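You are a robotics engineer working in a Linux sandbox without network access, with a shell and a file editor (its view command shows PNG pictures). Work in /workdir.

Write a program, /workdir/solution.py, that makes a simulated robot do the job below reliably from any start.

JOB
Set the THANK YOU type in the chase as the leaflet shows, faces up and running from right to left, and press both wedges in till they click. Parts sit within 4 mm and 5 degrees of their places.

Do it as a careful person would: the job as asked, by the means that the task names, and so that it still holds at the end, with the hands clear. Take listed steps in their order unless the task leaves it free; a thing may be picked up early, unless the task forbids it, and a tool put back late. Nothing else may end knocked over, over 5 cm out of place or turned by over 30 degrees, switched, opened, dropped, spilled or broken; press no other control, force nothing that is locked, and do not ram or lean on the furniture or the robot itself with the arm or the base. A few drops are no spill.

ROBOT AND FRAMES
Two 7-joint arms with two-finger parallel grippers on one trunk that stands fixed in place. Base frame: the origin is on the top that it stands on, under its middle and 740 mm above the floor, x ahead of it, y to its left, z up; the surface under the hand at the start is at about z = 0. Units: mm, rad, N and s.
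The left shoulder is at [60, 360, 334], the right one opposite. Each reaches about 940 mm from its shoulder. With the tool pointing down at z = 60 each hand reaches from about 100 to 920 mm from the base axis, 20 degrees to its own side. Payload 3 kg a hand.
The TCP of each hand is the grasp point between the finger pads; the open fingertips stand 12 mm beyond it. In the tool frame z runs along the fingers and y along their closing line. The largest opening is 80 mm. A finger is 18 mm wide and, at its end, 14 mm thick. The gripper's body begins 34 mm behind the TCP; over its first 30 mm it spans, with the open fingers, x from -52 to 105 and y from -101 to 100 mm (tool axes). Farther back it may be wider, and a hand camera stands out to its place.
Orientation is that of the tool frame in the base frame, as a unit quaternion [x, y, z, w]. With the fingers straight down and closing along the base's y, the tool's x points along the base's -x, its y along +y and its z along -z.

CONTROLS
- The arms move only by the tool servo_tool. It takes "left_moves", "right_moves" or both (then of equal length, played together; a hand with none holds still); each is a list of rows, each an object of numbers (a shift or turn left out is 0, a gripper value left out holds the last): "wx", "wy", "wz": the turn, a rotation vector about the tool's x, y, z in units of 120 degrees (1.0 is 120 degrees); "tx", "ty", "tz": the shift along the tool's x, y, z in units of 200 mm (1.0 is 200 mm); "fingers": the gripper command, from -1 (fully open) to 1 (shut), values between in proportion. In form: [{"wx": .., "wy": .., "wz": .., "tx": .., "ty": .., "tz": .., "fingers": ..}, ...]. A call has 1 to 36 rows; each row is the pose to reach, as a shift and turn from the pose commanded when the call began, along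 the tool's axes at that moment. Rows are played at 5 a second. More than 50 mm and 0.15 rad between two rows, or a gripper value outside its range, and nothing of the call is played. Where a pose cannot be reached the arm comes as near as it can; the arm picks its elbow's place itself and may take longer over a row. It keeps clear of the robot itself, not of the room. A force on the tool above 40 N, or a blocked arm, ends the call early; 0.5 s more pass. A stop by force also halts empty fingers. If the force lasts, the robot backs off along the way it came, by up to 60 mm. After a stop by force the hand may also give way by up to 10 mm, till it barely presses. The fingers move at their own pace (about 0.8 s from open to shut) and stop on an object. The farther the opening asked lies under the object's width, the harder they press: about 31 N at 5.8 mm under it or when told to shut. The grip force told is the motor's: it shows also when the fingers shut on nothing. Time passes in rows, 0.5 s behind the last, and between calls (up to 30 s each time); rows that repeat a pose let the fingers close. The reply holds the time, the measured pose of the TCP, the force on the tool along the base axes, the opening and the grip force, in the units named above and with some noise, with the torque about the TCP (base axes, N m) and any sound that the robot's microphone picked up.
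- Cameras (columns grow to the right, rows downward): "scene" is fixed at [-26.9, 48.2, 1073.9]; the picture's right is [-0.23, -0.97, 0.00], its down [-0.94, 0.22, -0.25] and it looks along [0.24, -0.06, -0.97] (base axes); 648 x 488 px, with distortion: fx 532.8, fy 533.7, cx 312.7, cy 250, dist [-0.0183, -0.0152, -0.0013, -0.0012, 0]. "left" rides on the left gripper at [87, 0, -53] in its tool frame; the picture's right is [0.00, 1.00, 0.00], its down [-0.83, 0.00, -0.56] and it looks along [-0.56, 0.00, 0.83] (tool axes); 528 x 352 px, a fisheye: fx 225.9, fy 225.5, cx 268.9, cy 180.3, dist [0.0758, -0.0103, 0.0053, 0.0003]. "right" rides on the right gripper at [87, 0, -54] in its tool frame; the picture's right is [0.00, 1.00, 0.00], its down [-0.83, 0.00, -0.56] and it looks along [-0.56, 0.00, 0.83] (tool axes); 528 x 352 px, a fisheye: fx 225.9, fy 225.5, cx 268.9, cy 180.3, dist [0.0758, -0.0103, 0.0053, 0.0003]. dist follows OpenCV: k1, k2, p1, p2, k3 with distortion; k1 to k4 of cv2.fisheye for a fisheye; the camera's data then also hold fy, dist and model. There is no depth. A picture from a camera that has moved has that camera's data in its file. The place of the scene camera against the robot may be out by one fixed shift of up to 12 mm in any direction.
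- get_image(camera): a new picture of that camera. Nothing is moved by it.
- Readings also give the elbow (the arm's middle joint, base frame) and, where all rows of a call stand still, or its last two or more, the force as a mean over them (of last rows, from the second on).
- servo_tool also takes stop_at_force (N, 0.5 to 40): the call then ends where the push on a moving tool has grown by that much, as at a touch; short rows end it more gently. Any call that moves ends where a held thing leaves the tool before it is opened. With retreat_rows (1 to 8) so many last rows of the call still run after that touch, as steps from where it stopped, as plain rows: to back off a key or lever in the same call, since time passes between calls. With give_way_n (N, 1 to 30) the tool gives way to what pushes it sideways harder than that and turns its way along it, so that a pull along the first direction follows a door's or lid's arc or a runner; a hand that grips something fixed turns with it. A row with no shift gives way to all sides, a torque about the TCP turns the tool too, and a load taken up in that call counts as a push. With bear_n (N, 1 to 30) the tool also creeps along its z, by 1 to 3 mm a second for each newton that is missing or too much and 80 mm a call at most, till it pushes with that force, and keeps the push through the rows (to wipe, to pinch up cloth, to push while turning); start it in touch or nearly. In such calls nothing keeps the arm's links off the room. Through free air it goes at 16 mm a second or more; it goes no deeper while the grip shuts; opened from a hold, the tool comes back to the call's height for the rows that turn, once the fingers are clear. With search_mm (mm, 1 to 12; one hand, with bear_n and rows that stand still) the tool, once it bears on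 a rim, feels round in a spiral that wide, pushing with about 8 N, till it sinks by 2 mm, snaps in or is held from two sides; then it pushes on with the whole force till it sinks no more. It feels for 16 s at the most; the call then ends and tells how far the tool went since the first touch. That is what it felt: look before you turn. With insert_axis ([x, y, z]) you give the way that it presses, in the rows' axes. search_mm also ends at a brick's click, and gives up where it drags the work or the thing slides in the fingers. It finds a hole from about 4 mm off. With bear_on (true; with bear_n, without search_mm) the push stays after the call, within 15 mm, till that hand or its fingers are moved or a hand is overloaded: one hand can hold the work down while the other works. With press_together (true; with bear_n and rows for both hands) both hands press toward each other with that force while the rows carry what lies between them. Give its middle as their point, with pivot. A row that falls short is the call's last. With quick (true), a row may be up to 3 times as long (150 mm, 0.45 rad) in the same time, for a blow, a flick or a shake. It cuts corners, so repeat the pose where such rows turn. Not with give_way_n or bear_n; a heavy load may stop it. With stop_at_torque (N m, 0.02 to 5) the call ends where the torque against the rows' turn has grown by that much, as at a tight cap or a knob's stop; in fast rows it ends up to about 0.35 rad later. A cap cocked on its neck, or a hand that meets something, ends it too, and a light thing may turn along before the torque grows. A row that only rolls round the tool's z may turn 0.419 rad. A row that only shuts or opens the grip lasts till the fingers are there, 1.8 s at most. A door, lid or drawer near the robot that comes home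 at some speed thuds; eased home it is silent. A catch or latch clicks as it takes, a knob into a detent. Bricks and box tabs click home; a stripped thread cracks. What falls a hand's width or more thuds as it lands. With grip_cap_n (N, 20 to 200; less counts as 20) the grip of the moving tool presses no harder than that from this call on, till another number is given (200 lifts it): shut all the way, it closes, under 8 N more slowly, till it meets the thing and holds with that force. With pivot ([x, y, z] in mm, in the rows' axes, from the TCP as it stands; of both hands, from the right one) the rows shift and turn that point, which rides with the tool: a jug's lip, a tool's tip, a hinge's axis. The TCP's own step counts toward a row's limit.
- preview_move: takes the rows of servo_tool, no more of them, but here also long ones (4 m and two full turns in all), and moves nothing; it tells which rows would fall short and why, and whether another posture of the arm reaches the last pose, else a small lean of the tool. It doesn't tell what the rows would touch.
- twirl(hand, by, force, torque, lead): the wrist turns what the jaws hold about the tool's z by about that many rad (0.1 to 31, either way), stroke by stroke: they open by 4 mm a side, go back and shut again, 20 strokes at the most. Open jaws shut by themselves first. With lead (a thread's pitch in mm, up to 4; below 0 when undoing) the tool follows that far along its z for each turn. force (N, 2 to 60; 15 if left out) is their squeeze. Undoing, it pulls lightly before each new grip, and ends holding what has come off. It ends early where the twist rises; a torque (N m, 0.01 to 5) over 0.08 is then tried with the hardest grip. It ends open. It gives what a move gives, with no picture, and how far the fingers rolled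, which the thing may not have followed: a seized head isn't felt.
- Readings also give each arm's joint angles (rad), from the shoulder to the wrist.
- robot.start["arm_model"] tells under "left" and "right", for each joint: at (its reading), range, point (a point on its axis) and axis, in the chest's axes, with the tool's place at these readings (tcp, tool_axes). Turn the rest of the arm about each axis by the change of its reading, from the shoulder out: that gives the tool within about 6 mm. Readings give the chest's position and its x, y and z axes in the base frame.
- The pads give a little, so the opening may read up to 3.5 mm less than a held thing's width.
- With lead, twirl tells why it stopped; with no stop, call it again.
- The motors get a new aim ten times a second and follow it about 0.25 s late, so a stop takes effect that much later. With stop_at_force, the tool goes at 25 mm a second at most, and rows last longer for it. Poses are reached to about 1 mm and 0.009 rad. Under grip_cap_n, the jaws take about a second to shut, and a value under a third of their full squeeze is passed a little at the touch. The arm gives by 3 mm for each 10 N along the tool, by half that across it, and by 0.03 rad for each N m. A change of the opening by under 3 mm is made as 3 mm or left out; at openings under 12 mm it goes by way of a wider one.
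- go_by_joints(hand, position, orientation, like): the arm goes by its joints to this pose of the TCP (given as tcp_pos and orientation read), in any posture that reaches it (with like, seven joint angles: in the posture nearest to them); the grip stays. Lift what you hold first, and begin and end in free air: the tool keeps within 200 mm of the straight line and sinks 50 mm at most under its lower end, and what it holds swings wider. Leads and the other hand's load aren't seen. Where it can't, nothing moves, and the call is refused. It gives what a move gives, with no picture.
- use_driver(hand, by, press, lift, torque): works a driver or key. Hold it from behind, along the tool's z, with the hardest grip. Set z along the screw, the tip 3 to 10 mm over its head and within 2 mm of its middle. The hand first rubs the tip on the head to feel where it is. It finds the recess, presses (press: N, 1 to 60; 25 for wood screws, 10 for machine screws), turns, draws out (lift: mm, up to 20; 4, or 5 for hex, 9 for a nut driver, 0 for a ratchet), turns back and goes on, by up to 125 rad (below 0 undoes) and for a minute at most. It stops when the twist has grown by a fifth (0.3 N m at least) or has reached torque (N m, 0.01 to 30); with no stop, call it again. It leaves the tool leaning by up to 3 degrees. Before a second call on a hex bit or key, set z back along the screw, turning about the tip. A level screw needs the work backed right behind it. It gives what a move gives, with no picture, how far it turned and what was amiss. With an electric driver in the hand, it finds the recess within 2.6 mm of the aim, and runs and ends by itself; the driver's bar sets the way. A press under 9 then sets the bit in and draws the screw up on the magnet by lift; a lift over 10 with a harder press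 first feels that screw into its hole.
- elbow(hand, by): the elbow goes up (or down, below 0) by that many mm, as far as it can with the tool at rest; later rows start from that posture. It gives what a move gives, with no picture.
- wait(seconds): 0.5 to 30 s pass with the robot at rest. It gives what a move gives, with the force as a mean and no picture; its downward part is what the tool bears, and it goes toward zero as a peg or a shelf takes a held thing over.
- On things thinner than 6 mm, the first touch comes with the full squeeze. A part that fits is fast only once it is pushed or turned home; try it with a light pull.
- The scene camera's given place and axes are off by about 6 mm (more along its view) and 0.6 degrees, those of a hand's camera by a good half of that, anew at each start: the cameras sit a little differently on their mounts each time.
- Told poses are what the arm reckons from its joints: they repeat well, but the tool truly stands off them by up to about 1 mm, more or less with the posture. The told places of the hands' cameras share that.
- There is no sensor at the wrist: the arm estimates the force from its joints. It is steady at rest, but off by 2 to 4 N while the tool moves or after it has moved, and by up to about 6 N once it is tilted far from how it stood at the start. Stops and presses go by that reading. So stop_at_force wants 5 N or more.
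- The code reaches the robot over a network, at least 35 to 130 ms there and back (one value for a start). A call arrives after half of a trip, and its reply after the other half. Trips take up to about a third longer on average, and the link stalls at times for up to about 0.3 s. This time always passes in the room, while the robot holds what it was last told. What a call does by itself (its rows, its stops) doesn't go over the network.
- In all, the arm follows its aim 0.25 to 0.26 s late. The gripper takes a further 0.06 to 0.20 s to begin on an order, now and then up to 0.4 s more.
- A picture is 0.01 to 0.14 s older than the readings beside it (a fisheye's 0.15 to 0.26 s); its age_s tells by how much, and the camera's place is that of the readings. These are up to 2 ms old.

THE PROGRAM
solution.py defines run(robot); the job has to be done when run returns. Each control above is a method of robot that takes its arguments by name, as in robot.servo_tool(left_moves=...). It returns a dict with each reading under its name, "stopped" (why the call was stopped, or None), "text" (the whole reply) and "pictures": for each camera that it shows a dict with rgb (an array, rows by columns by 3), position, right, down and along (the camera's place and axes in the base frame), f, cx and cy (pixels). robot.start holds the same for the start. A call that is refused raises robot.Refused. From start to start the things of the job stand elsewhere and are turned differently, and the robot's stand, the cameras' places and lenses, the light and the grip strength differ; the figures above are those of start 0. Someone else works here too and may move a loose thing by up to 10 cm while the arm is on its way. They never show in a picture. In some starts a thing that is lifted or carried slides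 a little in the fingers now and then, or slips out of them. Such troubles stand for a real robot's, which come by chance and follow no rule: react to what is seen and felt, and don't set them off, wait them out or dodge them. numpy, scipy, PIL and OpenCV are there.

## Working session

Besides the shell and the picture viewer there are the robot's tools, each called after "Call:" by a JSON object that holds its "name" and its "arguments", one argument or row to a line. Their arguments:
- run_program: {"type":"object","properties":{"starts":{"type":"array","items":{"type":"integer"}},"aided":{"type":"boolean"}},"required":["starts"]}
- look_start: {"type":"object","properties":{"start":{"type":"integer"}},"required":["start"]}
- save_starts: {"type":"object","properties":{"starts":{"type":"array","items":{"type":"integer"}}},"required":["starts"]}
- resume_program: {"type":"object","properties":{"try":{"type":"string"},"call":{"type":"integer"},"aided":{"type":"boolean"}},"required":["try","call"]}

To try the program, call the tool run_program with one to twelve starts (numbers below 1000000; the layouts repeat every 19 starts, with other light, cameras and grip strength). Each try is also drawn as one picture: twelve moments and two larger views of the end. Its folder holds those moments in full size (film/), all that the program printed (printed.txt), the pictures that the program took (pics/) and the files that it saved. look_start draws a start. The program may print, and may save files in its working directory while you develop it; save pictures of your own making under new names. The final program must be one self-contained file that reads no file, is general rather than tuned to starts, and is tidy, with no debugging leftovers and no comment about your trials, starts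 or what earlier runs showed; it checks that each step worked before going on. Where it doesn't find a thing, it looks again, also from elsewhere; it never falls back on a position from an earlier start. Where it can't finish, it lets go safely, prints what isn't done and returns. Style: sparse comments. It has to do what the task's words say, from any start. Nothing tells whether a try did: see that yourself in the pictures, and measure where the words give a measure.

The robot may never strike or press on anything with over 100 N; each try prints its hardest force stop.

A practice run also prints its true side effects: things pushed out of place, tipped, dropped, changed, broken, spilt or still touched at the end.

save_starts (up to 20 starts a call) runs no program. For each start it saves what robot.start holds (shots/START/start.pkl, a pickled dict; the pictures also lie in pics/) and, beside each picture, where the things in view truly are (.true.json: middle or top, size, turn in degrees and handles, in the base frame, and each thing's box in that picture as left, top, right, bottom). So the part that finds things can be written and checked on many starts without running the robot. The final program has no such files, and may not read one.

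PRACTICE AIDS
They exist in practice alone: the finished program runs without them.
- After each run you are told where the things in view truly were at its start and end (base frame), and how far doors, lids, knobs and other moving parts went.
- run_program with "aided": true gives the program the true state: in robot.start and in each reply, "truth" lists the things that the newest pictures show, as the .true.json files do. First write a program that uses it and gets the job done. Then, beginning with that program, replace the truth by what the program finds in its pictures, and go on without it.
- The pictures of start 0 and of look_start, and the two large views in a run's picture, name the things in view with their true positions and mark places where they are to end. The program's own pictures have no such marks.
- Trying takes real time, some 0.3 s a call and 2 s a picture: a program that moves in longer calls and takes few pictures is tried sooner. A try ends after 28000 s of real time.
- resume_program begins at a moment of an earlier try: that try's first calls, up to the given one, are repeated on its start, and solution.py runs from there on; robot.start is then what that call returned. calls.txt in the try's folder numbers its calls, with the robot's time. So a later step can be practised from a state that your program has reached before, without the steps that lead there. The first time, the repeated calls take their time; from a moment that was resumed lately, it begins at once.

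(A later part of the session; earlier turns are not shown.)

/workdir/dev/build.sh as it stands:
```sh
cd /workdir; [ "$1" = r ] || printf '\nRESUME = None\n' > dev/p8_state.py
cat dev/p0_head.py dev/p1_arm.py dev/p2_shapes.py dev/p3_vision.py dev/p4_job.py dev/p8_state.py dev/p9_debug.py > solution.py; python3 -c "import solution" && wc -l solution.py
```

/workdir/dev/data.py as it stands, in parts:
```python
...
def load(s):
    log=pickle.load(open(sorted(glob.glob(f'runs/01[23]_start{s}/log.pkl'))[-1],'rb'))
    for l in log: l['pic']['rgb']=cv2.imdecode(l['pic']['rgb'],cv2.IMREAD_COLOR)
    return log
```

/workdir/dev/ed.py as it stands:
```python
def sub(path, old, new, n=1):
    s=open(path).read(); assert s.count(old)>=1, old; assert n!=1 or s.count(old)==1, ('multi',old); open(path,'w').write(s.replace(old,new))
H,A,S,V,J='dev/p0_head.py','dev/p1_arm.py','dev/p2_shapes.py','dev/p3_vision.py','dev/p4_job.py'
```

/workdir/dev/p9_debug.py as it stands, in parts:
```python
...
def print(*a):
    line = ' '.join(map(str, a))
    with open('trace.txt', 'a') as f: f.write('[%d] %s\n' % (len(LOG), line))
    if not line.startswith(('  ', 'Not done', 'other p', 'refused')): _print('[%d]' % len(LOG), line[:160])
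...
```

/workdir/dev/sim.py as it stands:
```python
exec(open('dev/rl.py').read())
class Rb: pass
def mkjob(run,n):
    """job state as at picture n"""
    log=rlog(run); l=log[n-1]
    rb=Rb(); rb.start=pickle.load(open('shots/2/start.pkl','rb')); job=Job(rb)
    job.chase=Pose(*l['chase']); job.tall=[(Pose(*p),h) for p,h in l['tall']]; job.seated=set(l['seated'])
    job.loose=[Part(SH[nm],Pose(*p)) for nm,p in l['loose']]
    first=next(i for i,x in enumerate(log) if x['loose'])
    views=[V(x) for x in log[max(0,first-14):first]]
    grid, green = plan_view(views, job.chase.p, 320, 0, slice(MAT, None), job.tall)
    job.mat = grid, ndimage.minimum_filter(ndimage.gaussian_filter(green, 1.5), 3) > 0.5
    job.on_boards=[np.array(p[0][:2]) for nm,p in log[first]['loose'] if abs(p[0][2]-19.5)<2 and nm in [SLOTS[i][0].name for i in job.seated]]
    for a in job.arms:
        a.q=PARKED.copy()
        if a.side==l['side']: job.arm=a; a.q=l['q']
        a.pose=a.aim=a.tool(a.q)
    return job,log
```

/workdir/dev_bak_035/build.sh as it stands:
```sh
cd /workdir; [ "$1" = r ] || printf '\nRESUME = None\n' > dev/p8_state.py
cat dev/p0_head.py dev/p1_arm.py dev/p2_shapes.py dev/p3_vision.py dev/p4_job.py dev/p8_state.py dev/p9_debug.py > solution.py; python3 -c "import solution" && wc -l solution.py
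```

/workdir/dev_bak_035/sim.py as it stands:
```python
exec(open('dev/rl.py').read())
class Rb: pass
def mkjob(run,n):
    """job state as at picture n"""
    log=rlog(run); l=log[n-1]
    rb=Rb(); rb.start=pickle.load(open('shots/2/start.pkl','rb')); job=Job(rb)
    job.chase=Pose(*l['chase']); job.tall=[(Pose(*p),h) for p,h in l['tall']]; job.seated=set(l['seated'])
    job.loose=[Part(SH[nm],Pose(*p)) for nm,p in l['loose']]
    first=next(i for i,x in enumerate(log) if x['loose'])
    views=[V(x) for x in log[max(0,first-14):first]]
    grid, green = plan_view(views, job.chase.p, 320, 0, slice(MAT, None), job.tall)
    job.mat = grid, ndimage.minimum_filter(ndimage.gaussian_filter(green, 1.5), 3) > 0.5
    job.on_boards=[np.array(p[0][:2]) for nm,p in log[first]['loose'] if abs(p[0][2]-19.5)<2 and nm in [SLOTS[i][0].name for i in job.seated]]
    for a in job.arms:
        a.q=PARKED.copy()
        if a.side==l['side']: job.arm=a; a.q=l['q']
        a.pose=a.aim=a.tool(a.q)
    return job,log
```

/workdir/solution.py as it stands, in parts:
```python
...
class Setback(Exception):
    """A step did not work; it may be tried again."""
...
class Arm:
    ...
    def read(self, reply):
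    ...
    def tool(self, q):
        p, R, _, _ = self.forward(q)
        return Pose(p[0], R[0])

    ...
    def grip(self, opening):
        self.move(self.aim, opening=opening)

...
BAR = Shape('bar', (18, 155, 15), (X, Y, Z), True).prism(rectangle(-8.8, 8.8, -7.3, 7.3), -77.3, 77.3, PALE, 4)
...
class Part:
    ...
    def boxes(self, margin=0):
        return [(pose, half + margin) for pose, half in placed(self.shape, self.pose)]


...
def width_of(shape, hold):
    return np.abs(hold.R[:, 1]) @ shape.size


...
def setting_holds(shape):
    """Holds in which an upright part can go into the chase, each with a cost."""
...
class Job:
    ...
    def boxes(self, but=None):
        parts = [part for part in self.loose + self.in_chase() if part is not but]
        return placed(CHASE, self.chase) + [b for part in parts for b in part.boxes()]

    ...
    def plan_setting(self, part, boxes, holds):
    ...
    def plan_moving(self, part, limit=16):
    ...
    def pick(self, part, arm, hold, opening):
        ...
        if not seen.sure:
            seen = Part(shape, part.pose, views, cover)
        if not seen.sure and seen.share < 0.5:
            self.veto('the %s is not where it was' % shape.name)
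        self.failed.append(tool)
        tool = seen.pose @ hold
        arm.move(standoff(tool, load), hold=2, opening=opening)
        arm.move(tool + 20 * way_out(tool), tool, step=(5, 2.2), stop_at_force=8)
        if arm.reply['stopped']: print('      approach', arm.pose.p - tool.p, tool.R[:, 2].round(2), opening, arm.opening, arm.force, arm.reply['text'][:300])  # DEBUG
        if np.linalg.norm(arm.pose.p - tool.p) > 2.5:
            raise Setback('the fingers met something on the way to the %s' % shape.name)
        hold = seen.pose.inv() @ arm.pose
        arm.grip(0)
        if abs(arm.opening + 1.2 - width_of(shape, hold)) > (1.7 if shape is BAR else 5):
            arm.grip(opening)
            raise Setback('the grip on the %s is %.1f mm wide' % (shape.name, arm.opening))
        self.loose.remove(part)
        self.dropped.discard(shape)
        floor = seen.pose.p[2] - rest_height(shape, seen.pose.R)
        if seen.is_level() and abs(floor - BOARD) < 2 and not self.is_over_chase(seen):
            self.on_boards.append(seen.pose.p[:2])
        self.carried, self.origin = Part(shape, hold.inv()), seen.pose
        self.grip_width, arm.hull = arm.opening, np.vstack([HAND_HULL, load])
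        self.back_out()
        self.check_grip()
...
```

Call:
{"name": "run_program", "arguments": {
  "starts": [51,52,53,54,55,56,57,58,59,60,61,62],
  "aided": true
}}

```text
start 51: the program ran to its end; ended at 1116 s after 535 calls; force stops 0; side effects: none; picture: runs/037_start51/film.png
truly, at the start (base frame, mm): letter t block middle [448.0, 242.0, 20.0], turned -142.0 degrees; letter h block middle [418.0, 158.0, 20.0], turned -107.0 degrees; letter a block middle [424.0, 402.0, 20.0], turned -17.0 degrees; letter n block middle [485.0, 295.0, 16.0], turned 99.0 degrees; letter k block middle [174.0, 395.0, 12.0], turned 165.0 degrees; spacer bar middle [406.0, -356.0, 16.0], turned -65.0 degrees; heart ornament middle [345.0, 240.0, 20.0], turned -90.0 degrees; letter y block middle [421.0, 306.0, 20.0], turned -90.0 degrees; letter o block middle [344.0, 174.0, 20.0], turned -90.0 degrees; letter u block middle [170.0, 191.0, 12.0], turned 111.0 degrees; flower ornament middle [171.0, 291.0, 12.0], turned -2.0 degrees; spacer bar middle [270.0, -384.0, 14.0], turned 20.0 degrees; locking wedge middle [261.0, -195.0, 16.0], turned 1.0 degrees; locking wedge middle [241.0, -264.0, 12.0], turned 7.0 degrees; type leaflet middle [611.0, -92.0, 133.0], turned -91.0 degrees; type chase middle [340.0, -20.0, 10.0], turned -90.0 degrees
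truly, at the end (base frame, mm): letter t block middle [388.0, -84.0, 19.0], turned -90.0 degrees; letter h block middle [388.0, -53.0, 19.0], turned 90.0 degrees; letter a block middle [388.0, -21.0, 19.0], turned -90.0 degrees; letter n block middle [388.0, 10.0, 19.0], turned -90.0 degrees; letter k block middle [388.0, 41.0, 19.0], turned -90.0 degrees; spacer bar middle [359.0, -20.0, 15.0], turned -90.0 degrees; heart ornament middle [329.0, -79.0, 19.0], turned -90.0 degrees; letter y block middle [330.0, -46.0, 19.0], turned -90.0 degrees; letter o block middle [330.0, -18.0, 19.0], turned -90.0 degrees; letter u block middle [330.0, 8.0, 19.0], turned -90.0 degrees; flower ornament middle [330.0, 39.0, 19.0], turned 90.0 degrees; spacer bar middle [300.0, -20.0, 15.0], turned -90.0 degrees; locking wedge middle [282.0, -62.0, 24.0], turned 90.0 degrees; locking wedge middle [282.0, 22.0, 24.0], turned -90.0 degrees
[37] Setback: stopped (left hand): the held thing left the tool; the commanded pose is now the measured one
[129] end: seated 14 clicked 2 time 1115 cpu 169

start 52: the program ran to its end; ended at 1032 s after 510 calls; force stops 0; side effects: none; picture: runs/037_start52/film.png
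truly, at the start (base frame, mm): letter t block middle [300.0, 144.0, 20.0], turned -90.0 degrees; letter h block middle [224.0, 12.0, 20.0], turned -90.0 degrees; letter a block middle [369.0, 232.0, 20.0], turned 58.0 degrees; letter n block middle [434.0, 195.0, 16.0], turned -170.0 degrees; letter k block middle [131.0, 122.0, 12.0], turned -94.0 degrees; spacer bar middle [327.0, -527.0, 15.0], turned -64.0 degrees; heart ornament middle [300.0, 78.0, 20.0], turned -90.0 degrees; letter y block middle [396.0, 129.0, 20.0], turned -86.0 degrees; letter o block middle [417.0, 23.0, 20.0], turned -52.0 degrees; letter u block middle [126.0, 24.0, 12.0], turned -144.0 degrees; flower ornament middle [133.0, 183.0, 12.0], turned 85.0 degrees; spacer bar middle [244.0, -502.0, 16.0], turned -96.0 degrees; locking wedge middle [223.0, -355.0, 16.0], turned 56.0 degrees; locking wedge middle [190.0, -410.0, 12.0], turned -53.0 degrees; type leaflet middle [560.0, -170.0, 133.0], turned -90.0 degrees; type chase middle [290.0, -170.0, 10.0], turned -90.0 degrees
truly, at the end (base frame, mm): letter t block middle [337.0, -234.0, 19.0], turned -90.0 degrees; letter h block middle [337.0, -203.0, 19.0], turned -90.0 degrees; letter a block middle [337.0, -171.0, 19.0], turned -90.0 degrees; letter n block middle [337.0, -140.0, 19.0], turned -90.0 degrees; letter k block middle [337.0, -108.0, 19.0], turned -90.0 degrees; spacer bar middle [308.0, -169.0, 15.0], turned 90.0 degrees; heart ornament middle [279.0, -229.0, 19.0], turned -90.0 degrees; letter y block middle [279.0, -196.0, 19.0], turned -90.0 degrees; letter o block middle [279.0, -168.0, 19.0], turned -90.0 degrees; letter u block middle [279.0, -142.0, 19.0], turned -90.0 degrees; flower ornament middle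 [279.0, -111.0, 19.0], turned -90.0 degrees; spacer bar middle [250.0, -170.0, 15.0], turned 90.0 degrees; locking wedge middle [232.0, -128.0, 24.0], turned 90.0 degrees; locking wedge middle [232.0, -212.0, 24.0], turned -90.0 degrees; furniture board middle [300.0, -420.0, 4.0], turned -90.0 degrees
[92] Setback: the flower is not seen to sit in its place
[95] No look from there: no free way for the right arm
[125] No look from there: no free way for the right arm
[125] end: seated 14 clicked 2 time 1032 cpu 176

start 53: the program ran to its end; ended at 987 s after 498 calls; force stops 0; side effects: none; picture: runs/037_start53/film.png
truly, at the start (base frame, mm): letter t block middle [350.0, 244.0, 20.0], turned -90.0 degrees; letter h block middle [274.0, 112.0, 20.0], turned -90.0 degrees; letter a block middle [457.0, 318.0, 20.0], turned 92.0 degrees; letter n block middle [426.0, 178.0, 20.0], turned -90.0 degrees; letter k block middle [274.0, 310.0, 20.0], turned -90.0 degrees; spacer bar middle [452.0, -380.0, 14.0], turned 119.0 degrees; heart ornament middle [437.0, 256.0, 20.0], turned 110.0 degrees; letter y block middle [486.0, 164.0, 15.0], turned 176.0 degrees; letter o block middle [469.0, 51.0, 13.0], turned -94.0 degrees; letter u block middle [197.0, 243.0, 12.0], turned 159.0 degrees; flower ornament middle [274.0, 178.0, 20.0], turned -90.0 degrees; spacer bar middle [408.0, -230.0, 16.0], turned 25.0 degrees; locking wedge middle [244.0, -229.0, 13.0], turned 150.0 degrees; locking wedge middle [258.0, -403.0, 16.0], turned 25.0 degrees; type leaflet middle [618.0, -41.0, 133.0], turned -90.0 degrees; type board middle [350.0, 210.0, 4.0], turned -90.0 degrees
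truly, at the end (base frame, mm): letter t block middle [388.0, -134.0, 19.0], turned -90.0 degrees; letter h block middle [388.0, -103.0, 19.0], turned -90.0 degrees; letter a block middle [388.0, -70.0, 19.0], turned -90.0 degrees; letter n block middle [387.0, -40.0, 19.0], turned -90.0 degrees; letter k block middle [387.0, -8.0, 19.0], turned -90.0 degrees; spacer bar middle [301.0, -70.0, 15.0], turned 90.0 degrees; heart ornament middle [330.0, -129.0, 19.0], turned -90.0 degrees; letter y block middle [330.0, -96.0, 19.0], turned -90.0 degrees; letter o block middle [330.0, -68.0, 19.0], turned 90.0 degrees; letter u block middle [329.0, -42.0, 19.0], turned -90.0 degrees; flower ornament middle [329.0, -11.0, 19.0], turned -90.0 degrees; spacer bar middle [359.0, -70.0, 15.0], turned -90.0 degrees; locking wedge middle [282.0, -112.0, 24.0], turned 90.0 degrees; locking wedge middle [282.0, -28.0, 24.0], turned 90.0 degrees
[122] end: seated 14 clicked 2 time 987 cpu 141

start 54: the program ran to its end; ended at 1019 s after 497 calls; force stops 0; side effects: none; picture: runs/037_start54/film.png
truly, at the start (base frame, mm): letter t block middle [456.0, 70.0, 20.0], turned -112.0 degrees; letter h block middle [274.0, 12.0, 20.0], turned -90.0 degrees; letter a block middle [451.0, 228.0, 20.0], turned 80.0 degrees; letter n block middle [486.0, 152.0, 16.0], turned -102.0 degrees; letter k block middle [274.0, 210.0, 20.0], turned -90.0 degrees; spacer bar middle [418.0, -455.0, 16.0], turned -68.0 degrees; heart ornament middle [350.0, 78.0, 20.0], turned -90.0 degrees; letter y block middle [418.0, 124.0, 20.0], turned -93.0 degrees; letter o block middle [419.0, -20.0, 20.0], turned 60.0 degrees; flower ornament middle [175.0, 156.0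, 12.0], turned -110.0 degrees; spacer bar middle [280.0, -529.0, 15.0], turned 151.0 degrees; locking wedge middle [292.0, -319.0, 16.0], turned 87.0 degrees; locking wedge middle [261.0, -431.0, 16.0], turned -94.0 degrees; type leaflet middle [591.0, -184.0, 133.0], turned -90.0 degrees; type chase middle [340.0, -170.0, 10.0], turned -90.0 degrees; type board middle [350.0, 110.0, 4.0], turned -90.0 degrees
truly, at the end (base frame, mm): letter t block middle [387.0, -235.0, 19.0], turned -90.0 degrees; letter h block middle [387.0, -204.0, 19.0], turned -90.0 degrees; letter a block middle [387.0, -171.0, 19.0], turned -90.0 degrees; letter n block middle [387.0, -140.0, 19.0], turned -90.0 degrees; letter k block middle [387.0, -109.0, 19.0], turned -90.0 degrees; spacer bar middle [358.0, -170.0, 15.0], turned -90.0 degrees; heart ornament middle [329.0, -230.0, 19.0], turned -90.0 degrees; letter y block middle [329.0, -196.0, 19.0], turned -90.0 degrees; letter o block middle [329.0, -169.0, 19.0], turned 90.0 degrees; letter u block middle [329.0, -142.0, 19.0], turned -90.0 degrees; flower ornament middle [329.0, -111.0, 19.0], turned -90.0 degrees; spacer bar middle [299.0, -170.0, 15.0], turned -90.0 degrees; locking wedge middle [281.0, -212.0, 24.0], turned 90.0 degrees; locking wedge middle [281.0, -128.0, 24.0], turned 90.0 degrees; furniture board middle [334.0, -420.0, 4.0], turned -92.0 degrees
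[121] end: seated 14 clicked 2 time 1018 cpu 165

start 55: the program ran to its end; ended at 948 s after 462 calls; force stops 0; side effects: none; picture: runs/037_start55/film.png
truly, at the start (base frame, mm): letter t block middle [354.0, 261.0, 20.0], turned -91.0 degrees; letter h block middle [476.0, 122.0, 19.0], turned 22.0 degrees; letter a block middle [455.0, 351.0, 20.0], turned -139.0 degrees; letter n block middle [464.0, 211.0, 20.0], turned -93.0 degrees; letter k block middle [174.0, 275.0, 12.0], turned 119.0 degrees; spacer bar middle [406.0, -289.0, 16.0], turned -99.0 degrees; heart ornament middle [353.0, 195.0, 20.0], turned -91.0 degrees; letter y block middle [449.0, 266.0, 20.0], turned -39.0 degrees; letter o block middle [410.0, 72.0, 16.0], turned 20.0 degrees; letter u block middle [182.0, 183.0, 12.0], turned -116.0 degrees; flower ornament middle [277.0, 196.0, 20.0], turned -91.0 degrees; spacer bar middle [355.0, -320.0, 16.0], turned -90.0 degrees; locking wedge middle [280.0, -227.0, 16.0], turned 68.0 degrees; locking wedge middle [297.0, -278.0, 16.0], turned -152.0 degrees; type leaflet middle [610.0, -70.0, 133.0], turned -90.0 degrees; type chase middle [340.0, -70.0, 10.0], turned -90.0 degrees
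truly, at the end (base frame, mm): letter t block middle [387.0, -135.0, 19.0], turned -90.0 degrees; letter h block middle [387.0, -104.0, 19.0], turned -90.0 degrees; letter a block middle [387.0, -71.0, 19.0], turned -90.0 degrees; letter n block middle [387.0, -40.0, 19.0], turned -90.0 degrees; letter k block middle [387.0, -9.0, 19.0], turned -90.0 degrees; spacer bar middle [358.0, -70.0, 15.0], turned 90.0 degrees; heart ornament middle [329.0, -130.0, 19.0], turned -90.0 degrees; letter y block middle [329.0, -96.0, 19.0], turned -90.0 degrees; letter o block middle [329.0, -68.0, 19.0], turned -90.0 degrees; letter u block middle [329.0, -42.0, 19.0], turned -90.0 degrees; flower ornament middle [329.0, -11.0, 19.0], turned -90.0 degrees; spacer bar middle [300.0, -70.0, 15.0], turned -90.0 degrees; locking wedge middle [281.0, -28.0, 24.0], turned 90.0 degrees; locking wedge middle [281.0, -112.0, 24.0], turned 90.0 degrees
[90] Setback: the bar is not where it was
[117] end: seated 14 clicked 2 time 947 cpu 161

start 56: the program ran to its end; ended at 1357 s after 625 calls; force stops 0; side effects: none; picture: runs/037_start56/film.png
truly, at the start (base frame, mm): letter t block middle [376.0, 170.0, 20.0], turned -163.0 degrees; letter h block middle [224.0, 62.0, 20.0], turned -90.0 degrees; letter a block middle [431.0, 241.0, 17.0], turned -66.0 degrees; letter n block middle [401.0, 93.0, 20.0], turned 113.0 degrees; letter k block middle [134.0, 256.0, 12.0], turned 70.0 degrees; spacer bar middle [211.0, -336.0, 16.0], turned 80.0 degrees; heart ornament middle [300.0, 128.0, 20.0], turned -90.0 degrees; letter y block middle [436.0, 166.0, 16.0], turned 126.0 degrees; letter o block middle [340.0, 13.0, 17.0], turned 8.0 degrees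; letter u block middle [224.0, 194.0, 20.0], turned -90.0 degrees; flower ornament middle [224.0, 128.0, 20.0], turned -90.0 degrees; spacer bar middle [365.0, -337.0, 16.0], turned 52.0 degrees; locking wedge middle [262.0, -423.0, 16.0], turned -1.0 degrees; locking wedge middle [228.0, -467.0, 16.0], turned 151.0 degrees; type leaflet middle [561.0, -165.0, 133.0], turned -91.0 degrees; type board middle [300.0, 160.0, 4.0], turned -90.0 degrees
truly, at the end (base frame, mm): letter t block middle [337.0, -184.0, 19.0], turned -90.0 degrees; letter h block middle [337.0, -153.0, 19.0], turned -90.0 degrees; letter a block middle [337.0, -121.0, 19.0], turned -90.0 degrees; letter n block middle [337.0, -90.0, 19.0], turned -90.0 degrees; letter k block middle [337.0, -59.0, 19.0], turned -90.0 degrees; spacer bar middle [250.0, -120.0, 15.0], turned -90.0 degrees; heart ornament middle [279.0, -179.0, 19.0], turned -90.0 degrees; letter y block middle [279.0, -146.0, 19.0], turned -90.0 degrees; letter o block middle [279.0, -118.0, 19.0], turned 90.0 degrees; letter u block middle [279.0, -92.0, 19.0], turned -90.0 degrees; flower ornament middle [279.0, -60.0, 19.0], turned -90.0 degrees; spacer bar middle [308.0, -120.0, 15.0], turned -90.0 degrees; locking wedge middle [231.0, -162.0, 24.0], turned -90.0 degrees; locking wedge middle [231.0, -78.0, 24.0], turned -89.0 degrees; furniture board middle [300.0, -370.0, 4.0], turned -90.0 degrees
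[46] Setback: there is no way to take the K
[77] Setback: stopped (left hand): the held thing left the tool; the commanded pose is now the measured one
[150] end: seated 14 clicked 2 time 1357 cpu 310

start 57: the program ran to its end; ended at 1019 s after 517 calls; force stops 0; side effects: none; picture: runs/037_start57/film.png
truly, at the start (base frame, mm): letter t block middle [369.0, 238.0, 20.0], turned -92.0 degrees; letter h block middle [290.0, 108.0, 20.0], turned -92.0 degrees; letter a block middle [468.0, 343.0, 18.0], turned -20.0 degrees; letter n block middle [443.0, 170.0, 20.0], turned -92.0 degrees; letter k block middle [295.0, 306.0, 20.0], turned -92.0 degrees; spacer bar middle [359.0, -284.0, 16.0], turned 18.0 degrees; heart ornament middle [368.0, 172.0, 20.0], turned -92.0 degrees; letter y block middle [478.0, 260.0, 20.0], turned -17.0 degrees; letter o block middle [473.0, 96.0, 20.0], turned 30.0 degrees; letter u block middle [191.0, 258.0, 12.0], turned -37.0 degrees; spacer bar middle [253.0, -394.0, 16.0], turned -94.0 degrees; locking wedge middle [296.0, -363.0, 16.0], turned 15.0 degrees; locking wedge middle [308.0, -399.0, 16.0], turned -163.0 degrees; type leaflet middle [611.0, -92.0, 133.0], turned -89.0 degrees; type chase middle [340.0, -70.0, 10.0], turned -90.0 degrees; type board middle [368.0, 204.0, 4.0], turned -92.0 degrees
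truly, at the end (base frame, mm): letter t block middle [387.0, -135.0, 19.0], turned -90.0 degrees; letter h block middle [387.0, -104.0, 19.0], turned -90.0 degrees; letter a block middle [387.0, -71.0, 19.0], turned -90.0 degrees; letter n block middle [387.0, -41.0, 19.0], turned -90.0 degrees; letter k block middle [387.0, -9.0, 19.0], turned -90.0 degrees; spacer bar middle [358.0, -70.0, 15.0], turned -90.0 degrees; heart ornament middle [329.0, -130.0, 19.0], turned -90.0 degrees; letter y block middle [329.0, -96.0, 19.0], turned -90.0 degrees; letter o block middle [329.0, -68.0, 19.0], turned 90.0 degrees; letter u block middle [329.0, -42.0, 19.0], turned -90.0 degrees; flower ornament middle [329.0, -9.0, 19.0], turned -90.0 degrees; spacer bar middle [300.0, -70.0, 15.0], turned 90.0 degrees; locking wedge middle [282.0, -28.0, 24.0], turned -90.0 degrees; locking wedge middle [281.0, -112.0, 24.0], turned 91.0 degrees; furniture board middle [343.0, -362.0, 4.0], turned -87.0 degrees
truly, parts that move: brown shipping carton back bottom flap turns from 90 (shut) to 0 (open) degrees: 0 at the start, 0 to 0 on the way, 0 at the end
[32] Setback: the H slipped out
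[101] Setback: the wedge slipped out
[126] end: seated 14 clicked 2 time 1019 cpu 128

start 58: the program ran to its end; ended at 1085 s after 531 calls; force stops 0; side effects: none; picture: runs/037_start58/film.png
truly, at the start (base frame, mm): letter t block middle [479.0, 331.0, 20.0], turned -76.0 degrees; letter h block middle [462.0, 84.0, 20.0], turned -11.0 degrees; letter a block middle [425.0, 357.0, 16.0], turned 80.0 degrees; letter n block middle [434.0, 177.0, 20.0], turned -91.0 degrees; letter k block middle [265.0, 398.0, 12.0], turned -47.0 degrees; spacer bar middle [410.0, -320.0, 16.0], turned -90.0 degrees; heart ornament middle [358.0, 178.0, 20.0], turned -91.0 degrees; letter y block middle [473.0, 243.0, 20.0], turned 28.0 degrees; letter o block middle [300.0, 79.0, 20.0], turned 91.0 degrees; letter u block middle [196.0, 262.0, 12.0], turned 38.0 degrees; flower ornament middle [165.0, 146.0, 12.0], turned 96.0 degrees; spacer bar middle [371.0, -294.0, 16.0], turned -90.0 degrees; locking wedge middle [322.0, -243.0, 16.0], turned -171.0 degrees; locking wedge middle [256.0, -339.0, 16.0], turned -136.0 degrees; type leaflet middle [601.0, -85.0, 133.0], turned -92.0 degrees; type chase middle [340.0, -70.0, 10.0], turned -90.0 degrees
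truly, at the end (base frame, mm): letter t block middle [387.0, -135.0, 19.0], turned -90.0 degrees; letter h block middle [387.0, -104.0, 19.0], turned -90.0 degrees; letter a block middle [387.0, -71.0, 19.0], turned -90.0 degrees; letter n block middle [387.0, -40.0, 19.0], turned -90.0 degrees; letter k block middle [387.0, -9.0, 19.0], turned -90.0 degrees; spacer bar middle [300.0, -70.0, 15.0], turned 90.0 degrees; heart ornament middle [329.0, -130.0, 19.0], turned -90.0 degrees; letter y block middle [329.0, -96.0, 19.0], turned -90.0 degrees; letter o block middle [329.0, -68.0, 19.0], turned 90.0 degrees; letter u block middle [329.0, -42.0, 19.0], turned -90.0 degrees; flower ornament middle [329.0, -10.0, 19.0], turned -90.0 degrees; spacer bar middle [358.0, -70.0, 15.0], turned -90.0 degrees; locking wedge middle [282.0, -112.0, 24.0], turned 91.0 degrees; locking wedge middle [282.0, -28.0, 24.0], turned 91.0 degrees
[130] end: seated 14 clicked 2 time 1084 cpu 170

start 59: the program ran to its end; ended at 1298 s after 632 calls; force stops 0; side effects: none; picture: runs/037_start59/film.png
truly, at the start (base frame, mm): letter t block middle [350.0, 244.0, 20.0], turned -90.0 degrees; letter h block middle [274.0, 112.0, 20.0], turned -90.0 degrees; letter a block middle [418.0, 361.0, 16.0], turned 58.0 degrees; letter n block middle [434.0, 187.0, 20.0], turned 76.0 degrees; letter k block middle [190.0, 172.0, 12.0], turned 79.0 degrees; spacer bar middle [422.0, -315.0, 16.0], turned -100.0 degrees; heart ornament middle [485.0, 292.0, 16.0], turned 171.0 degrees; letter y block middle [428.0, 275.0, 20.0], turned -17.0 degrees; letter o block middle [417.0, 102.0, 20.0], turned -107.0 degrees; letter u block middle [184.0, 267.0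, 12.0], turned -5.0 degrees; flower ornament middle [274.0, 178.0, 20.0], turned -90.0 degrees; spacer bar middle [345.0, -383.0, 16.0], turned -111.0 degrees; locking wedge middle [299.0, -230.0, 16.0], turned 154.0 degrees; locking wedge middle [239.0, -295.0, 12.0], turned 77.0 degrees; type leaflet middle [613.0, -150.0, 133.0], turned -90.0 degrees; type chase middle [340.0, -70.0, 10.0], turned -90.0 degrees
truly, at the end (base frame, mm): letter t block middle [387.0, -135.0, 19.0], turned -90.0 degrees; letter h block middle [387.0, -103.0, 19.0], turned -90.0 degrees; letter a block middle [387.0, -71.0, 19.0], turned -90.0 degrees; letter n block middle [387.0, -40.0, 19.0], turned -90.0 degrees; letter k block middle [387.0, -9.0, 19.0], turned -90.0 degrees; spacer bar middle [358.0, -70.0, 15.0], turned -90.0 degrees; heart ornament middle [329.0, -130.0, 19.0], turned -90.0 degrees; letter y block middle [329.0, -96.0, 19.0], turned -90.0 degrees; letter o block middle [329.0, -69.0, 19.0], turned 90.0 degrees; letter u block middle [329.0, -42.0, 19.0], turned -90.0 degrees; flower ornament middle [329.0, -11.0, 19.0], turned -90.0 degrees; spacer bar middle [300.0, -70.0, 15.0], turned -90.0 degrees; locking wedge middle [282.0, -112.0, 24.0], turned 90.0 degrees; locking wedge middle [282.0, -28.0, 24.0], turned -90.0 degrees
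[27] Setback: stopped (right hand): the held thing left the tool; the commanded pose is now the measured one
[94] Setback: the U slipped out
[132] Setback: stopped (left hand): the held thing left the tool; the commanded pose is now the measured one
[168] end: seated 14 clicked 2 time 1298 cpu 197

start 60: the program ran to its end; ended at 1093 s after 540 calls; force stops 0; side effects: none; picture: runs/037_start60/film.png
truly, at the start (base frame, mm): letter t block middle [350.0, 194.0, 20.0], turned -90.0 degrees; letter h block middle [274.0, 62.0, 20.0], turned -90.0 degrees; letter a block middle [455.0, 291.0, 20.0], turned 131.0 degrees; letter n block middle [434.0, 120.0, 20.0], turned -179.0 degrees; letter k block middle [274.0, 260.0, 20.0], turned -90.0 degrees; spacer bar middle [374.0, -411.0, 16.0], turned 65.0 degrees; heart ornament middle [350.0, 128.0, 20.0], turned -90.0 degrees; letter y block middle [415.0, 209.0, 20.0], turned -122.0 degrees; letter o block middle [350.0, 62.0, 20.0], turned -90.0 degrees; letter u block middle [178.0, 200.0, 12.0], turned -51.0 degrees; flower ornament middle [180.0, 138.0, 12.0], turned -100.0 degrees; spacer bar middle [288.0, -427.0, 16.0], turned -90.0 degrees; locking wedge middle [276.0, -255.0, 13.0], turned 74.0 degrees; locking wedge middle [237.0, -379.0, 12.0], turned 135.0 degrees; type leaflet middle [599.0, -98.0, 133.0], turned -90.0 degrees; type board middle [350.0, 160.0, 4.0], turned -90.0 degrees
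truly, at the end (base frame, mm): letter t block middle [387.0, -185.0, 19.0], turned -90.0 degrees; letter h block middle [387.0, -154.0, 19.0], turned -90.0 degrees; letter a block middle [387.0, -121.0, 19.0], turned -90.0 degrees; letter n block middle [387.0, -90.0, 19.0], turned -90.0 degrees; letter k block middle [387.0, -59.0, 19.0], turned -90.0 degrees; spacer bar middle [358.0, -120.0, 15.0], turned -90.0 degrees; heart ornament middle [329.0, -179.0, 19.0], turned -90.0 degrees; letter y block middle [329.0, -146.0, 19.0], turned -90.0 degrees; letter o block middle [329.0, -118.0, 19.0], turned -90.0 degrees; letter u block middle [329.0, -92.0, 19.0], turned -90.0 degrees; flower ornament middle [329.0, -60.0, 19.0], turned 90.0 degrees; spacer bar middle [299.0, -121.0, 15.0], turned 90.0 degrees; locking wedge middle [282.0, -162.0, 24.0], turned 90.0 degrees; locking wedge middle [282.0, -78.0, 24.0], turned 89.0 degrees; furniture board middle [350.0, -371.0, 4.0], turned -90.0 degrees
[138] end: seated 14 clicked 2 time 1093 cpu 179

start 61: the program ran to its end; ended at 1002 s after 497 calls; force stops 0; side effects: none; picture: runs/037_start61/film.png
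truly, at the start (base frame, mm): letter t block middle [350.0, 244.0, 20.0], turned -90.0 degrees; letter h block middle [448.0, 111.0, 20.0], turned -151.0 degrees; letter a block middle [467.0, 355.0, 17.0], turned 138.0 degrees; letter n block middle [426.0, 178.0, 20.0], turned -90.0 degrees; letter k block middle [174.0, 123.0, 12.0], turned 62.0 degrees; spacer bar middle [425.0, -333.0, 16.0], turned -101.0 degrees; heart ornament middle [350.0, 178.0, 20.0], turned -90.0 degrees; letter y block middle [441.0, 255.0, 20.0], turned -169.0 degrees; letter o block middle [350.0, 112.0, 20.0], turned -90.0 degrees; letter u block middle [174.0, 208.0, 12.0], turned 92.0 degrees; flower ornament middle [274.0, 178.0, 20.0], turned -90.0 degrees; spacer bar middle [350.0, -383.0, 16.0], turned -98.0 degrees; locking wedge middle [275.0, -224.0, 16.0], turned 59.0 degrees; locking wedge middle [259.0, -310.0, 16.0], turned -156.0 degrees; type leaflet middle [591.0, -157.0, 133.0], turned -88.0 degrees; type board middle [350.0, 210.0, 4.0], turned -90.0 degrees
truly, at the end (base frame, mm): letter t block middle [387.0, -135.0, 19.0], turned -90.0 degrees; letter h block middle [387.0, -104.0, 19.0], turned 90.0 degrees; letter a block middle [387.0, -71.0, 19.0], turned -90.0 degrees; letter n block middle [387.0, -40.0, 19.0], turned -90.0 degrees; letter k block middle [387.0, -8.0, 19.0], turned -90.0 degrees; spacer bar middle [358.0, -70.0, 15.0], turned 90.0 degrees; heart ornament middle [329.0, -130.0, 19.0], turned -90.0 degrees; letter y block middle [329.0, -96.0, 19.0], turned -90.0 degrees; letter o block middle [329.0, -68.0, 19.0], turned -90.0 degrees; letter u block middle [329.0, -42.0, 19.0], turned -90.0 degrees; flower ornament middle [329.0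, -11.0, 19.0], turned -90.0 degrees; spacer bar middle [299.0, -70.0, 15.0], turned -90.0 degrees; locking wedge middle [281.0, -112.0, 24.0], turned 91.0 degrees; locking wedge middle [281.0, -28.0, 24.0], turned 90.0 degrees
[82] Setback: the bar is not where it was
[85] Setback: stopped (left hand): the held thing left the tool; the commanded pose is now the measured one
[109] Setback: the fingers met something on the way to the wedge
[126] end: seated 14 clicked 2 time 1001 cpu 159

start 62: the program ran to its end; ended at 1014 s after 500 calls; force stops 0; side effects: none; picture: runs/037_start62/film.png
truly, at the start (base frame, mm): letter t block middle [459.0, 319.0, 12.0], turned -118.0 degrees; letter h block middle [274.0, 62.0, 20.0], turned -90.0 degrees; letter a block middle [426.0, 260.0, 20.0], turned -90.0 degrees; letter n block middle [428.0, 88.0, 20.0], turned 162.0 degrees; letter k block middle [177.0, 229.0, 12.0], turned 105.0 degrees; spacer bar middle [398.0, -355.0, 16.0], turned -83.0 degrees; heart ornament middle [350.0, 128.0, 20.0], turned -90.0 degrees; letter y block middle [451.0, 190.0, 20.0], turned 83.0 degrees; letter o block middle [478.0, 12.0, 15.0], turned 137.0 degrees; letter u block middle [145.0, 76.0, 12.0], turned -55.0 degrees; flower ornament middle [274.0, 128.0, 20.0], turned -90.0 degrees; spacer bar middle [343.0, -362.0, 16.0], turned -83.0 degrees; locking wedge middle [275.0, -279.0, 16.0], turned -162.0 degrees; locking wedge middle [278.0, -389.0, 16.0], turned -59.0 degrees; type leaflet middle [614.0, -130.0, 133.0], turned -90.0 degrees; type chase middle [340.0, -120.0, 10.0], turned -90.0 degrees
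truly, at the end (base frame, mm): letter t block middle [387.0, -185.0, 19.0], turned -90.0 degrees; letter h block middle [387.0, -153.0, 19.0], turned -90.0 degrees; letter a block middle [387.0, -121.0, 19.0], turned -90.0 degrees; letter n block middle [388.0, -90.0, 19.0], turned -90.0 degrees; letter k block middle [388.0, -59.0, 19.0], turned -90.0 degrees; spacer bar middle [358.0, -121.0, 15.0], turned -90.0 degrees; heart ornament middle [329.0, -180.0, 19.0], turned -90.0 degrees; letter y block middle [329.0, -146.0, 19.0], turned -90.0 degrees; letter o block middle [329.0, -119.0, 19.0], turned 90.0 degrees; letter u block middle [330.0, -92.0, 19.0], turned -90.0 degrees; flower ornament middle [330.0, -61.0, 19.0], turned -90.0 degrees; spacer bar middle [300.0, -120.0, 15.0], turned -90.0 degrees; locking wedge middle [282.0, -162.0, 24.0], turned 89.0 degrees; locking wedge middle [282.0, -78.0, 24.0], turned 90.0 degrees; furniture board middle [338.0, -362.0, 4.0], turned -83.0 degrees
[85] Setback: the grip on the flower is 54.4 mm wide
[126] end: seated 14 clicked 2 time 1013 cpu 183
```

```bash
cd /workdir; t(){ echo "== $1"; awk -v a=$2 -v b=$3 '{n=substr($1,2)+0} n>=a&&n<=b' runs/037_start$1/trace.txt | grep -vE "sits [A-Z]" | cut -c1-200; }; t 52 89 99; t 52 122 125 | grep -v sits; t 56 42 62; t 62 82 92; grep -c "other posture" runs/037*/trace.txt | tr '\n' ' '; grep -c refused runs/037*/trace.txt | tr '\n' ' '; grep -h -E "FORCE|waived" runs/037*/trace.txt
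```

```text
== 52
[89]     seen flower [133.9 183.5  11.7] yaw -94 tilt 0 0.86 0.82 rival 0.54 2 | true flower ornament [ 0.9  0.5 -0.3] yaw 85 tilt 0
[89]     flower set 2.6 
[90]       pre-grasp [ 0.3  0.  -0.1] 0.87 0.80
[91]       in hand [ 0.2  0.1  2.7  0.  -0.4  0. ] 0.92 0.37
[91]       chase [-0.1 -0.7 -0.   0.1] 0.38
[91]       seat [-0.8  0.  -0.4] None [-2.8  0.9  0.2]
[92]       chase [ 0.1 -0.1 -0.1  0. ] 0.32
[92]       sits flower [-0.4  0.   0.  -0.9 -0.9  0.9] 0.22 0.25 0.70
[92] Setback: the flower is not seen to sit in its place
[95] No look from there: no free way for the right arm
[95]       chase [-0. -0. -0. -0.] 0.66
[95]       sits bar [-0.4  0.1 -1.3 -0.5  0.5  0. ] 0.93 0.71 0.70
[95]       sits heart [-1.  -0.1  0.2 -0.3  1.4 -0.1] 0.80 0.69 0.70
[95]       sits flower [-0.8  0.8 -0.1  0.3  0.8  0.1] 0.80 0.71 0.70
[95]   audit [0, 1, 2, 3, 4, 5, 6, 7, 8, 9, 10] wedge(222,-355) wedge(189,-410) bar(336,188)
[97]     seen bar [337.  188.1  15.3] yaw 0 tilt 0 0.95 0.92 rival 0.69 2 | true spacer bar [ 1.   0.1 -0.7] yaw 180 tilt 0
[97]     bar set 1.8 
[98]       pre-grasp [0.2 0.1 0. ] 0.84 0.79
[99]       in hand [0.7 0.3 0.4 0.  1.  0.1] 0.60 0.41
[99]       chase [ 0.6  0.2 -0.   0.1] 0.67
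[99]       seat [-0.2  1.3 -0.1] None [-2.4  3.8  2.3]
== 52
[122]       chase [ 0.  -0.3  0.2 -0.2] 0.62
[125] No look from there: no free way for the right arm
[125]       chase [ 0.  -0.   0.1 -0. ] 0.71
[125]   audit [0, 1, 2, 3, 4, 5, 6, 7, 8, 9, 10, 11, 12, 13] 
[125] end: seated 14 clicked 2 time 1032 cpu 176
== 56
[42]       pre-grasp [ 0.3  0.4 -0.7] 0.70 0.53
[43]       in hand [ 0.   0.3 -1.1  0.  -0.4 -0. ] 0.99 0.50
[43]       chase [ 0.4 -0.3  0.6 -0.1] 0.47
[43]       seat [-0.  -0.2 -0.4] None [-1.9  0.6 -2. ]
[44]       chase [0.  0.1 0.7 0. ] 0.46
[46]     seen K [133.8 255.2  11.5] yaw 70 tilt 0 0.81 0.57 rival 0.29 2 | true letter k block [-0.2 -0.8 -0.5] yaw 70 tilt 0
[46]     K set 9.0 
[46] Setback: there is no way to take the K
[48]     seen K [133.9 255.9  11.5] yaw 70 tilt 0 0.76 0.45  2 | true letter k block [-0.1 -0.1 -0.5] yaw 70 tilt 0
[48]     K set 9.0 move
[49]       pre-grasp [ 0.4 -0.  -0.3] 0.73 0.56
[50]       in hand [ 0.8 -0.3 -0.7  0.   0.2 -0.1] 0.00 0.69
[50]       put down [-0.3 -0.  -0.6] None
[52]     seen K [ 130.2 -151.8   11.7] yaw 135 tilt 1 0.76 0.65 rival 0.35 2 | true letter k block [ 0.2  0.2 -0.3] yaw 135 tilt 0
[52]     K set 1.8 
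[53]       pre-grasp [0.7 0.2 0.2] 0.74 0.51
[54]       in hand [ 0.2 -0.2 -1.6  0.1 -0.5 -0.1] 0.99 0.44
[54]       chase [ 0.4 -0.2  0.5  0. ] 0.27
[54]       seat [-0.2  0.4 -0.4] None [-2.1  2.3 -1.2]
[55]       chase [ 0.4 -0.3  0.4 -0.1] 0.38
[57]     seen bar [ 365.3 -336.8   15.1] yaw 52 tilt 0 0.94 0.82 rival 0.67 2 | true spacer bar [ 0.3  0.2 -0.9] yaw 52 tilt 0
[57]     bar set 1.1 
[58]       pre-grasp [-0.  -0.5  0. ] 1.00 0.62
[59]       in hand [ 0.1 -0.2 -1.2  0.   0.9 -0.3] 0.65 0.41
[59]       chase [-0.7  0.5  0.2  0. ] 0.41
[59]       seat [-0.3  0.5 -0.2] None [-2.2  3.2  0.5]
[60]       chase [-0.2 -0.5  0.1 -0.1] 0.47
[60]       sits bar [-2.5  1.6 -0.7 -0.3 -0.1 -0.7] 0.76 0.64 0.70
[62]     seen heart [300.2 127.8  19.5] yaw -88 tilt 0 0.77 0.74  2 | true heart ornament [ 0.2 -0.2 -0.5] yaw -90 tilt 0
[62]     heart set 1.0 
== 62
[82]       chase [ 0.1  0.4 -0.   0. ] 0.34
[84]     seen flower [274.3 128.5  19.5] yaw -90 tilt 0 0.83 0.78 rival 0.48 2 | true flower ornament [ 0.3  0.5 -0.5] yaw -90 tilt 0
[84]     flower set 1.1 
[85]       pre-grasp [-0.5 -0.2  0. ] 0.80 0.82
[85] Setback: the grip on the flower is 54.4 mm wide
[92]     seen flower [354.7  75.   19.5] yaw -90 tilt 0 0.81 0.80 rival 0.50 2 | true flower ornament [ 0.7  1.  -0.5] yaw -90 tilt 0
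[92]     flower set 0.0 
runs/037_start51/trace.txt:0 runs/037_start52/trace.txt:3 runs/037_start53/trace.txt:1 runs/037_start54/trace.txt:0 runs/037_start55/trace.txt:0 runs/037_start56/trace.txt:1 runs/037_start57/trace.txt:2 runs/037_start58/trace.txt:1 runs/037_start59/trace.txt:2 runs/037_start60/trace.txt:1 runs/037_start61/trace.txt:1 runs/037_start62/trace.txt:1 runs/037_start51/trace.txt:1 runs/037_start52/trace.txt:0 runs/037_start53/trace.txt:0 runs/037_start54/trace.txt:0 runs/037_start55/trace.txt:1 runs/037_start56/trace.txt:2 runs/037_start57/trace.txt:0 runs/037_start58/trace.txt:0 runs/037_start59/trace.txt:1 runs/037_start60/trace.txt:1 runs/037_start61/trace.txt:1 runs/037_start62/trace.txt:1 [93]    waived: the bar is not where it was
[85]    waived: the bar is not where it was
```

```bash
cd /workdir; n=$(grep -n get_image runs/037_start62/calls.txt | sed -n 85p | cut -d: -f1); sed -n "$((n-2)),$((n+10))p" runs/037_start62/calls.txt | cut -c1-250; ls runs/037_start62; python3 - <<'E'
import pickle
log=pickle.load(open('runs/037_start62/log.pkl','rb'))
for i in range(82,92):
    print(i+1,[ (t['centre'],t['yaw']) for t in log[i]['truth'] if 'flower' in t['name']], log[i]['opening'])
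E
```

```text
316 632.0 s get_image
317 640.0 s go_by_joints
318 640.5 s get_image
319 642.2 s servo_tool
320 646.2 s servo_tool
321 647.4 s servo_tool
322 648.8 s servo_tool
323 650.7 s servo_tool
324 651.9 s servo_tool
325 652.9 s go_by_joints
326 653.5 s get_image
327 657.4 s go_by_joints
328 661.2 s go_by_joints
calls.txt
film
film.png
log.pkl
pics
printed.txt
solution.py
trace.txt
83 [([274.0, 128.0, 20.0], -90.0)] 80.0
84 [([274.0, 128.0, 20.0], -90.0)] 80.0
85 [([274.0, 128.0, 20.0], -90.0)] 80.0
86 [([354.0, 74.0, 20.0], -90.0)] 80.0
87 [([354.0, 74.0, 20.0], -90.0)] 80.0
88 [([354.0, 74.0, 20.0], -90.0)] 80.0
89 [([354.0, 74.0, 20.0], -90.0)] 80.0
90 [([354.0, 74.0, 20.0], -90.0)] 80.0
91 [([354.0, 74.0, 20.0], -90.0)] 80.0
92 [([354.0, 74.0, 20.0], -90.0)] 80.0
```

```bash
cd /workdir; t(){ echo "== $1"; awk -v a=$2 -v b=$3 '{n=substr($1,2)+0} n>=a&&n<=b' runs/037_start$1/trace.txt | grep -vE "sits [A-Z]" | cut -c1-200; }; t 55 88 95; t 61 80 90; t 61 107 113; cat dev/t21.py | head -30
```

```text
== 55
[89]     seen bar [ 354.4 -320.4   15.3] yaw -89 tilt 0 0.91 0.86 rival 0.70 2 | true spacer bar [-0.6 -0.4 -0.7] yaw -90 tilt 0
[89]     bar set 0.1 
[90]       pre-grasp [-0.1 -0.6 -0.1] 0.48 0.34
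[90] Setback: the bar is not where it was
[92]     seen bar [ 354.1 -320.4   15.5] yaw -89 tilt 0 0.90 0.80 rival 0.68 2 | true spacer bar [-0.9 -0.4 -0.5] yaw -90 tilt 0
[92]     bar set 0.0 
[93]       pre-grasp [ 0.1  1.9 -0. ] 0.50 0.30
[93]    waived: the bar is not where it was
[94]       in hand [ 0.1 -0.4 -0.3 -0.   0.5 -0.3] 0.55 0.35
[94]       chase [-0.9  0.6 -0.1  0.3] 0.61
[94]       seat [-0.   0.9 -0.3] None [ 0.3  2.6 -1.8]
[95]       chase [ 0.2 -0.3 -0.4  0.2] 0.39
[95]       sits bar [-3.3  1.7  0.1  0.2 -0.  -0.6] 0.67 0.44 0.70
== 61
[81]     seen bar [ 350.  -383.2   15.3] yaw 82 tilt 0 0.94 0.90 rival 0.66 2 | true spacer bar [-0.  -0.2 -0.7] yaw -98 tilt 0
[81]     bar set 0.1 
[82]       pre-grasp [ 0.  -1.  -0.1] 0.39 0.52
[82] Setback: the bar is not where it was
[84]     seen bar [ 349.9 -383.1   15.5] yaw 82 tilt 0 0.95 0.88 rival 0.67 2 | true spacer bar [-0.1 -0.1 -0.5] yaw -98 tilt 0
[84]     bar set 0.1 
[85]       pre-grasp [ 0.1 -1.  -0. ] 0.36 0.55
[85]    waived: the bar is not where it was
[85] other posture [ 1.1  0.6  0.1  1.9 -0.   0.7 -0.5] [ 1.1  0.3  0.   2.4 -0.   0.4 -0.5]
[85] Setback: stopped (left hand): the held thing left the tool; the commanded pose is now the measured one
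== 61
[108]     seen wedge [ 258.3 -310.2   15.3] yaw 22 tilt 88 0.96 0.86 rival 0.88 2 | true locking wedge [-0.7 -0.2 -0.7] yaw -156 tilt 90
[108]     wedge set 14.0 move
[109]       pre-grasp [ 1.8 -0.1  1.1] 0.99 0.87
[109] Setback: the fingers met something on the way to the wedge
[111]     seen wedge [ 258.8 -310.5   15.8] yaw 23 tilt 88 0.93 0.84 rival 0.88 2 | true locking wedge [-0.2 -0.5 -0.2] yaw -156 tilt 90
[111]     wedge set 14.0 move
[112]       pre-grasp [-0.1  0.1  0.4] 0.96 0.78
[113]       in hand [-0.6  0.3  0.9 -0.1 -0.9  0.1] 0.99 0.90
[113]       put down [ 0.4  0.1 -0.5] None
exec(open('dev/sim.py').read())
job,log=mkjob('025_start33',141)
rng=np.random.default_rng(int(sys.argv[1])); other=[]
for trial in range(int(sys.argv[2])):
    sh=[WEDGE,WEDGE,BLOCKS[5],BAR][trial%4]
    st=[UPRIGHT,SIDEWAYS,SIDEWAYS.T,ENDWISE,ENDWISE.T,turn(X,180)][rng.integers(6)] if sh is not BAR else [UPRIGHT,ENDWISE][rng.integers(2)]
    while True:
        R=turn(Z,rng.uniform(0,360))@st; p=np.array([rng.uniform(90,480),rng.uniform(-520,150),rest_height(sh,R)])
        sk=Pose(p,R)(box_skin(sh.boxes[0],10))
        job.loose=list(other)
        if box_gap(sk,job.boxes()+POST).min()>8 and min(np.linalg.norm((sk-a.shoulder)[:,:2],axis=1).min() for a in job.arms)>115 and box_gap(sk,job.tall).min()>10: break
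    part=Part(sh,Pose(p,R)); job.rests=[]; job.seated=set(range(12 if sh is WEDGE else 11 if sh is BAR else 10)); out=[]; t=time.time()
    for k in range(7):
        job.loose=other+[part]; boxes=job.boxes(part); up=not turns_needed(sh,underside(part.pose.R))
        out.append('(%d,%d)t%d'%(*part.pose.p[:2],turns_needed(sh,underside(part.pose.R))))
        if sh is BAR and not up and job.plan_rolling(part,boxes)[1]: out.append('ROLL'); break
        cost,setting=job.plan_setting(part,boxes,setting_holds(sh)) if up else (14,None)
        if setting: out.append('SET %.1f'%cost); break
        c,m=job.plan_moving(part,22)
        if not m: out.append('STUCK'); break
        job.arm=m[0]; job.rests.append(m[3]@m[1]); part=Part(sh,m[3]); out.append('%s%.1f'%(m[0].side[0],c))
    print(sh.name,' '.join(out),'%.0fs'%(time.time()-t),flush=True)
```

```bash
cd /workdir; n=$(grep -n get_image runs/037_start61/calls.txt | sed -n 109p | cut -d: -f1); sed -n "$((n-1)),$((n+5))p" runs/037_start61/calls.txt
cat > /tmp/e.py <<'E'
exec(open('dev/ed.py').read())
sub(J,"""        if abs(arm.opening + 1.2 - width_of(shape, hold)) > (1.7 if shape is BAR else 5):
            arm.grip(opening)
            raise Setback('the grip on the %s is %.1f mm wide' % (shape.name, arm.opening))
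""","""        if abs(arm.opening + 1.2 - width_of(shape, hold)) > (1.7 if shape is BAR else 5):
            arm.grip(opening)
            raise Setback('the fingers did not close squarely on the %s' % shape.name)
""")
sub(J,"if arm.reply['stopped']: print('      approach'","if np.linalg.norm(arm.pose.p - tool.p) > 2 or arm.reply['stopped']: print('      approach'")
E
python3 /tmp/e.py; sh dev/build.sh
cat > dev/t37.py <<'E'
exec(open('dev/sim.py').read())
job,log=mkjob('037_start56',46)
part=min(job.loose,key=lambda p:np.linalg.norm(p.pose.p[:2]-(134,255)))
print(part.shape.name,part.pose.p)
for k in range(6):
    t=time.time(); boxes=job.boxes(part)
    cost,setting=job.plan_setting(part,boxes,setting_holds(part.shape)); c,m=job.plan_moving(part,22)
    print(cost,c,m and (m[0].side,m[1].p,m[1].R[:,2].round(2),m[2]),'%.0fs'%(time.time()-t),flush=True)
E
python3 dev/t37.py; cp solution.py /tmp/solution_dbg.py; printf 'def run(robot):\n    print(robot.start["text"][:1500])\n' > solution.py
```

```text
411 824.4 s go_by_joints
412 824.9 s get_image
413 826.2 s servo_tool
414 828.6 s servo_tool
415 830.4 s servo_tool
416 831.6 s servo_tool
417 834.2 s go_by_joints
1798 solution.py
K [132.76 254.86  11.5 ]
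9 12.348276752738924 ('left', array([-12.6 ,   0.  ,  20.11]), array([ 0.77,  0.  , -0.64]), np.float64(46.0)) 11s
9 12.34240847582889 ('left', array([-12.6 ,   0.  ,  20.11]), array([ 0.77,  0.  , -0.64]), np.float64(46.0)) 11s
9 12.348751457422583 ('left', array([-12.6 ,   0.  ,  20.11]), array([ 0.77,  0.  , -0.64]), np.float64(46.0)) 11s
9 12.348751457422583 ('left', array([-12.6 ,   0.  ,  20.11]), array([ 0.77,  0.  , -0.64]), np.float64(46.0)) 11s
9 12.345027577103686 ('left', array([-12.6 ,   0.  ,  20.11]), array([ 0.77,  0.  , -0.64]), np.float64(46.0)) 10s
9 12.348751457422583 ('left', array([-12.6 ,   0.  ,  20.11]), array([ 0.77,  0.  , -0.64]), np.float64(46.0)) 11s
```

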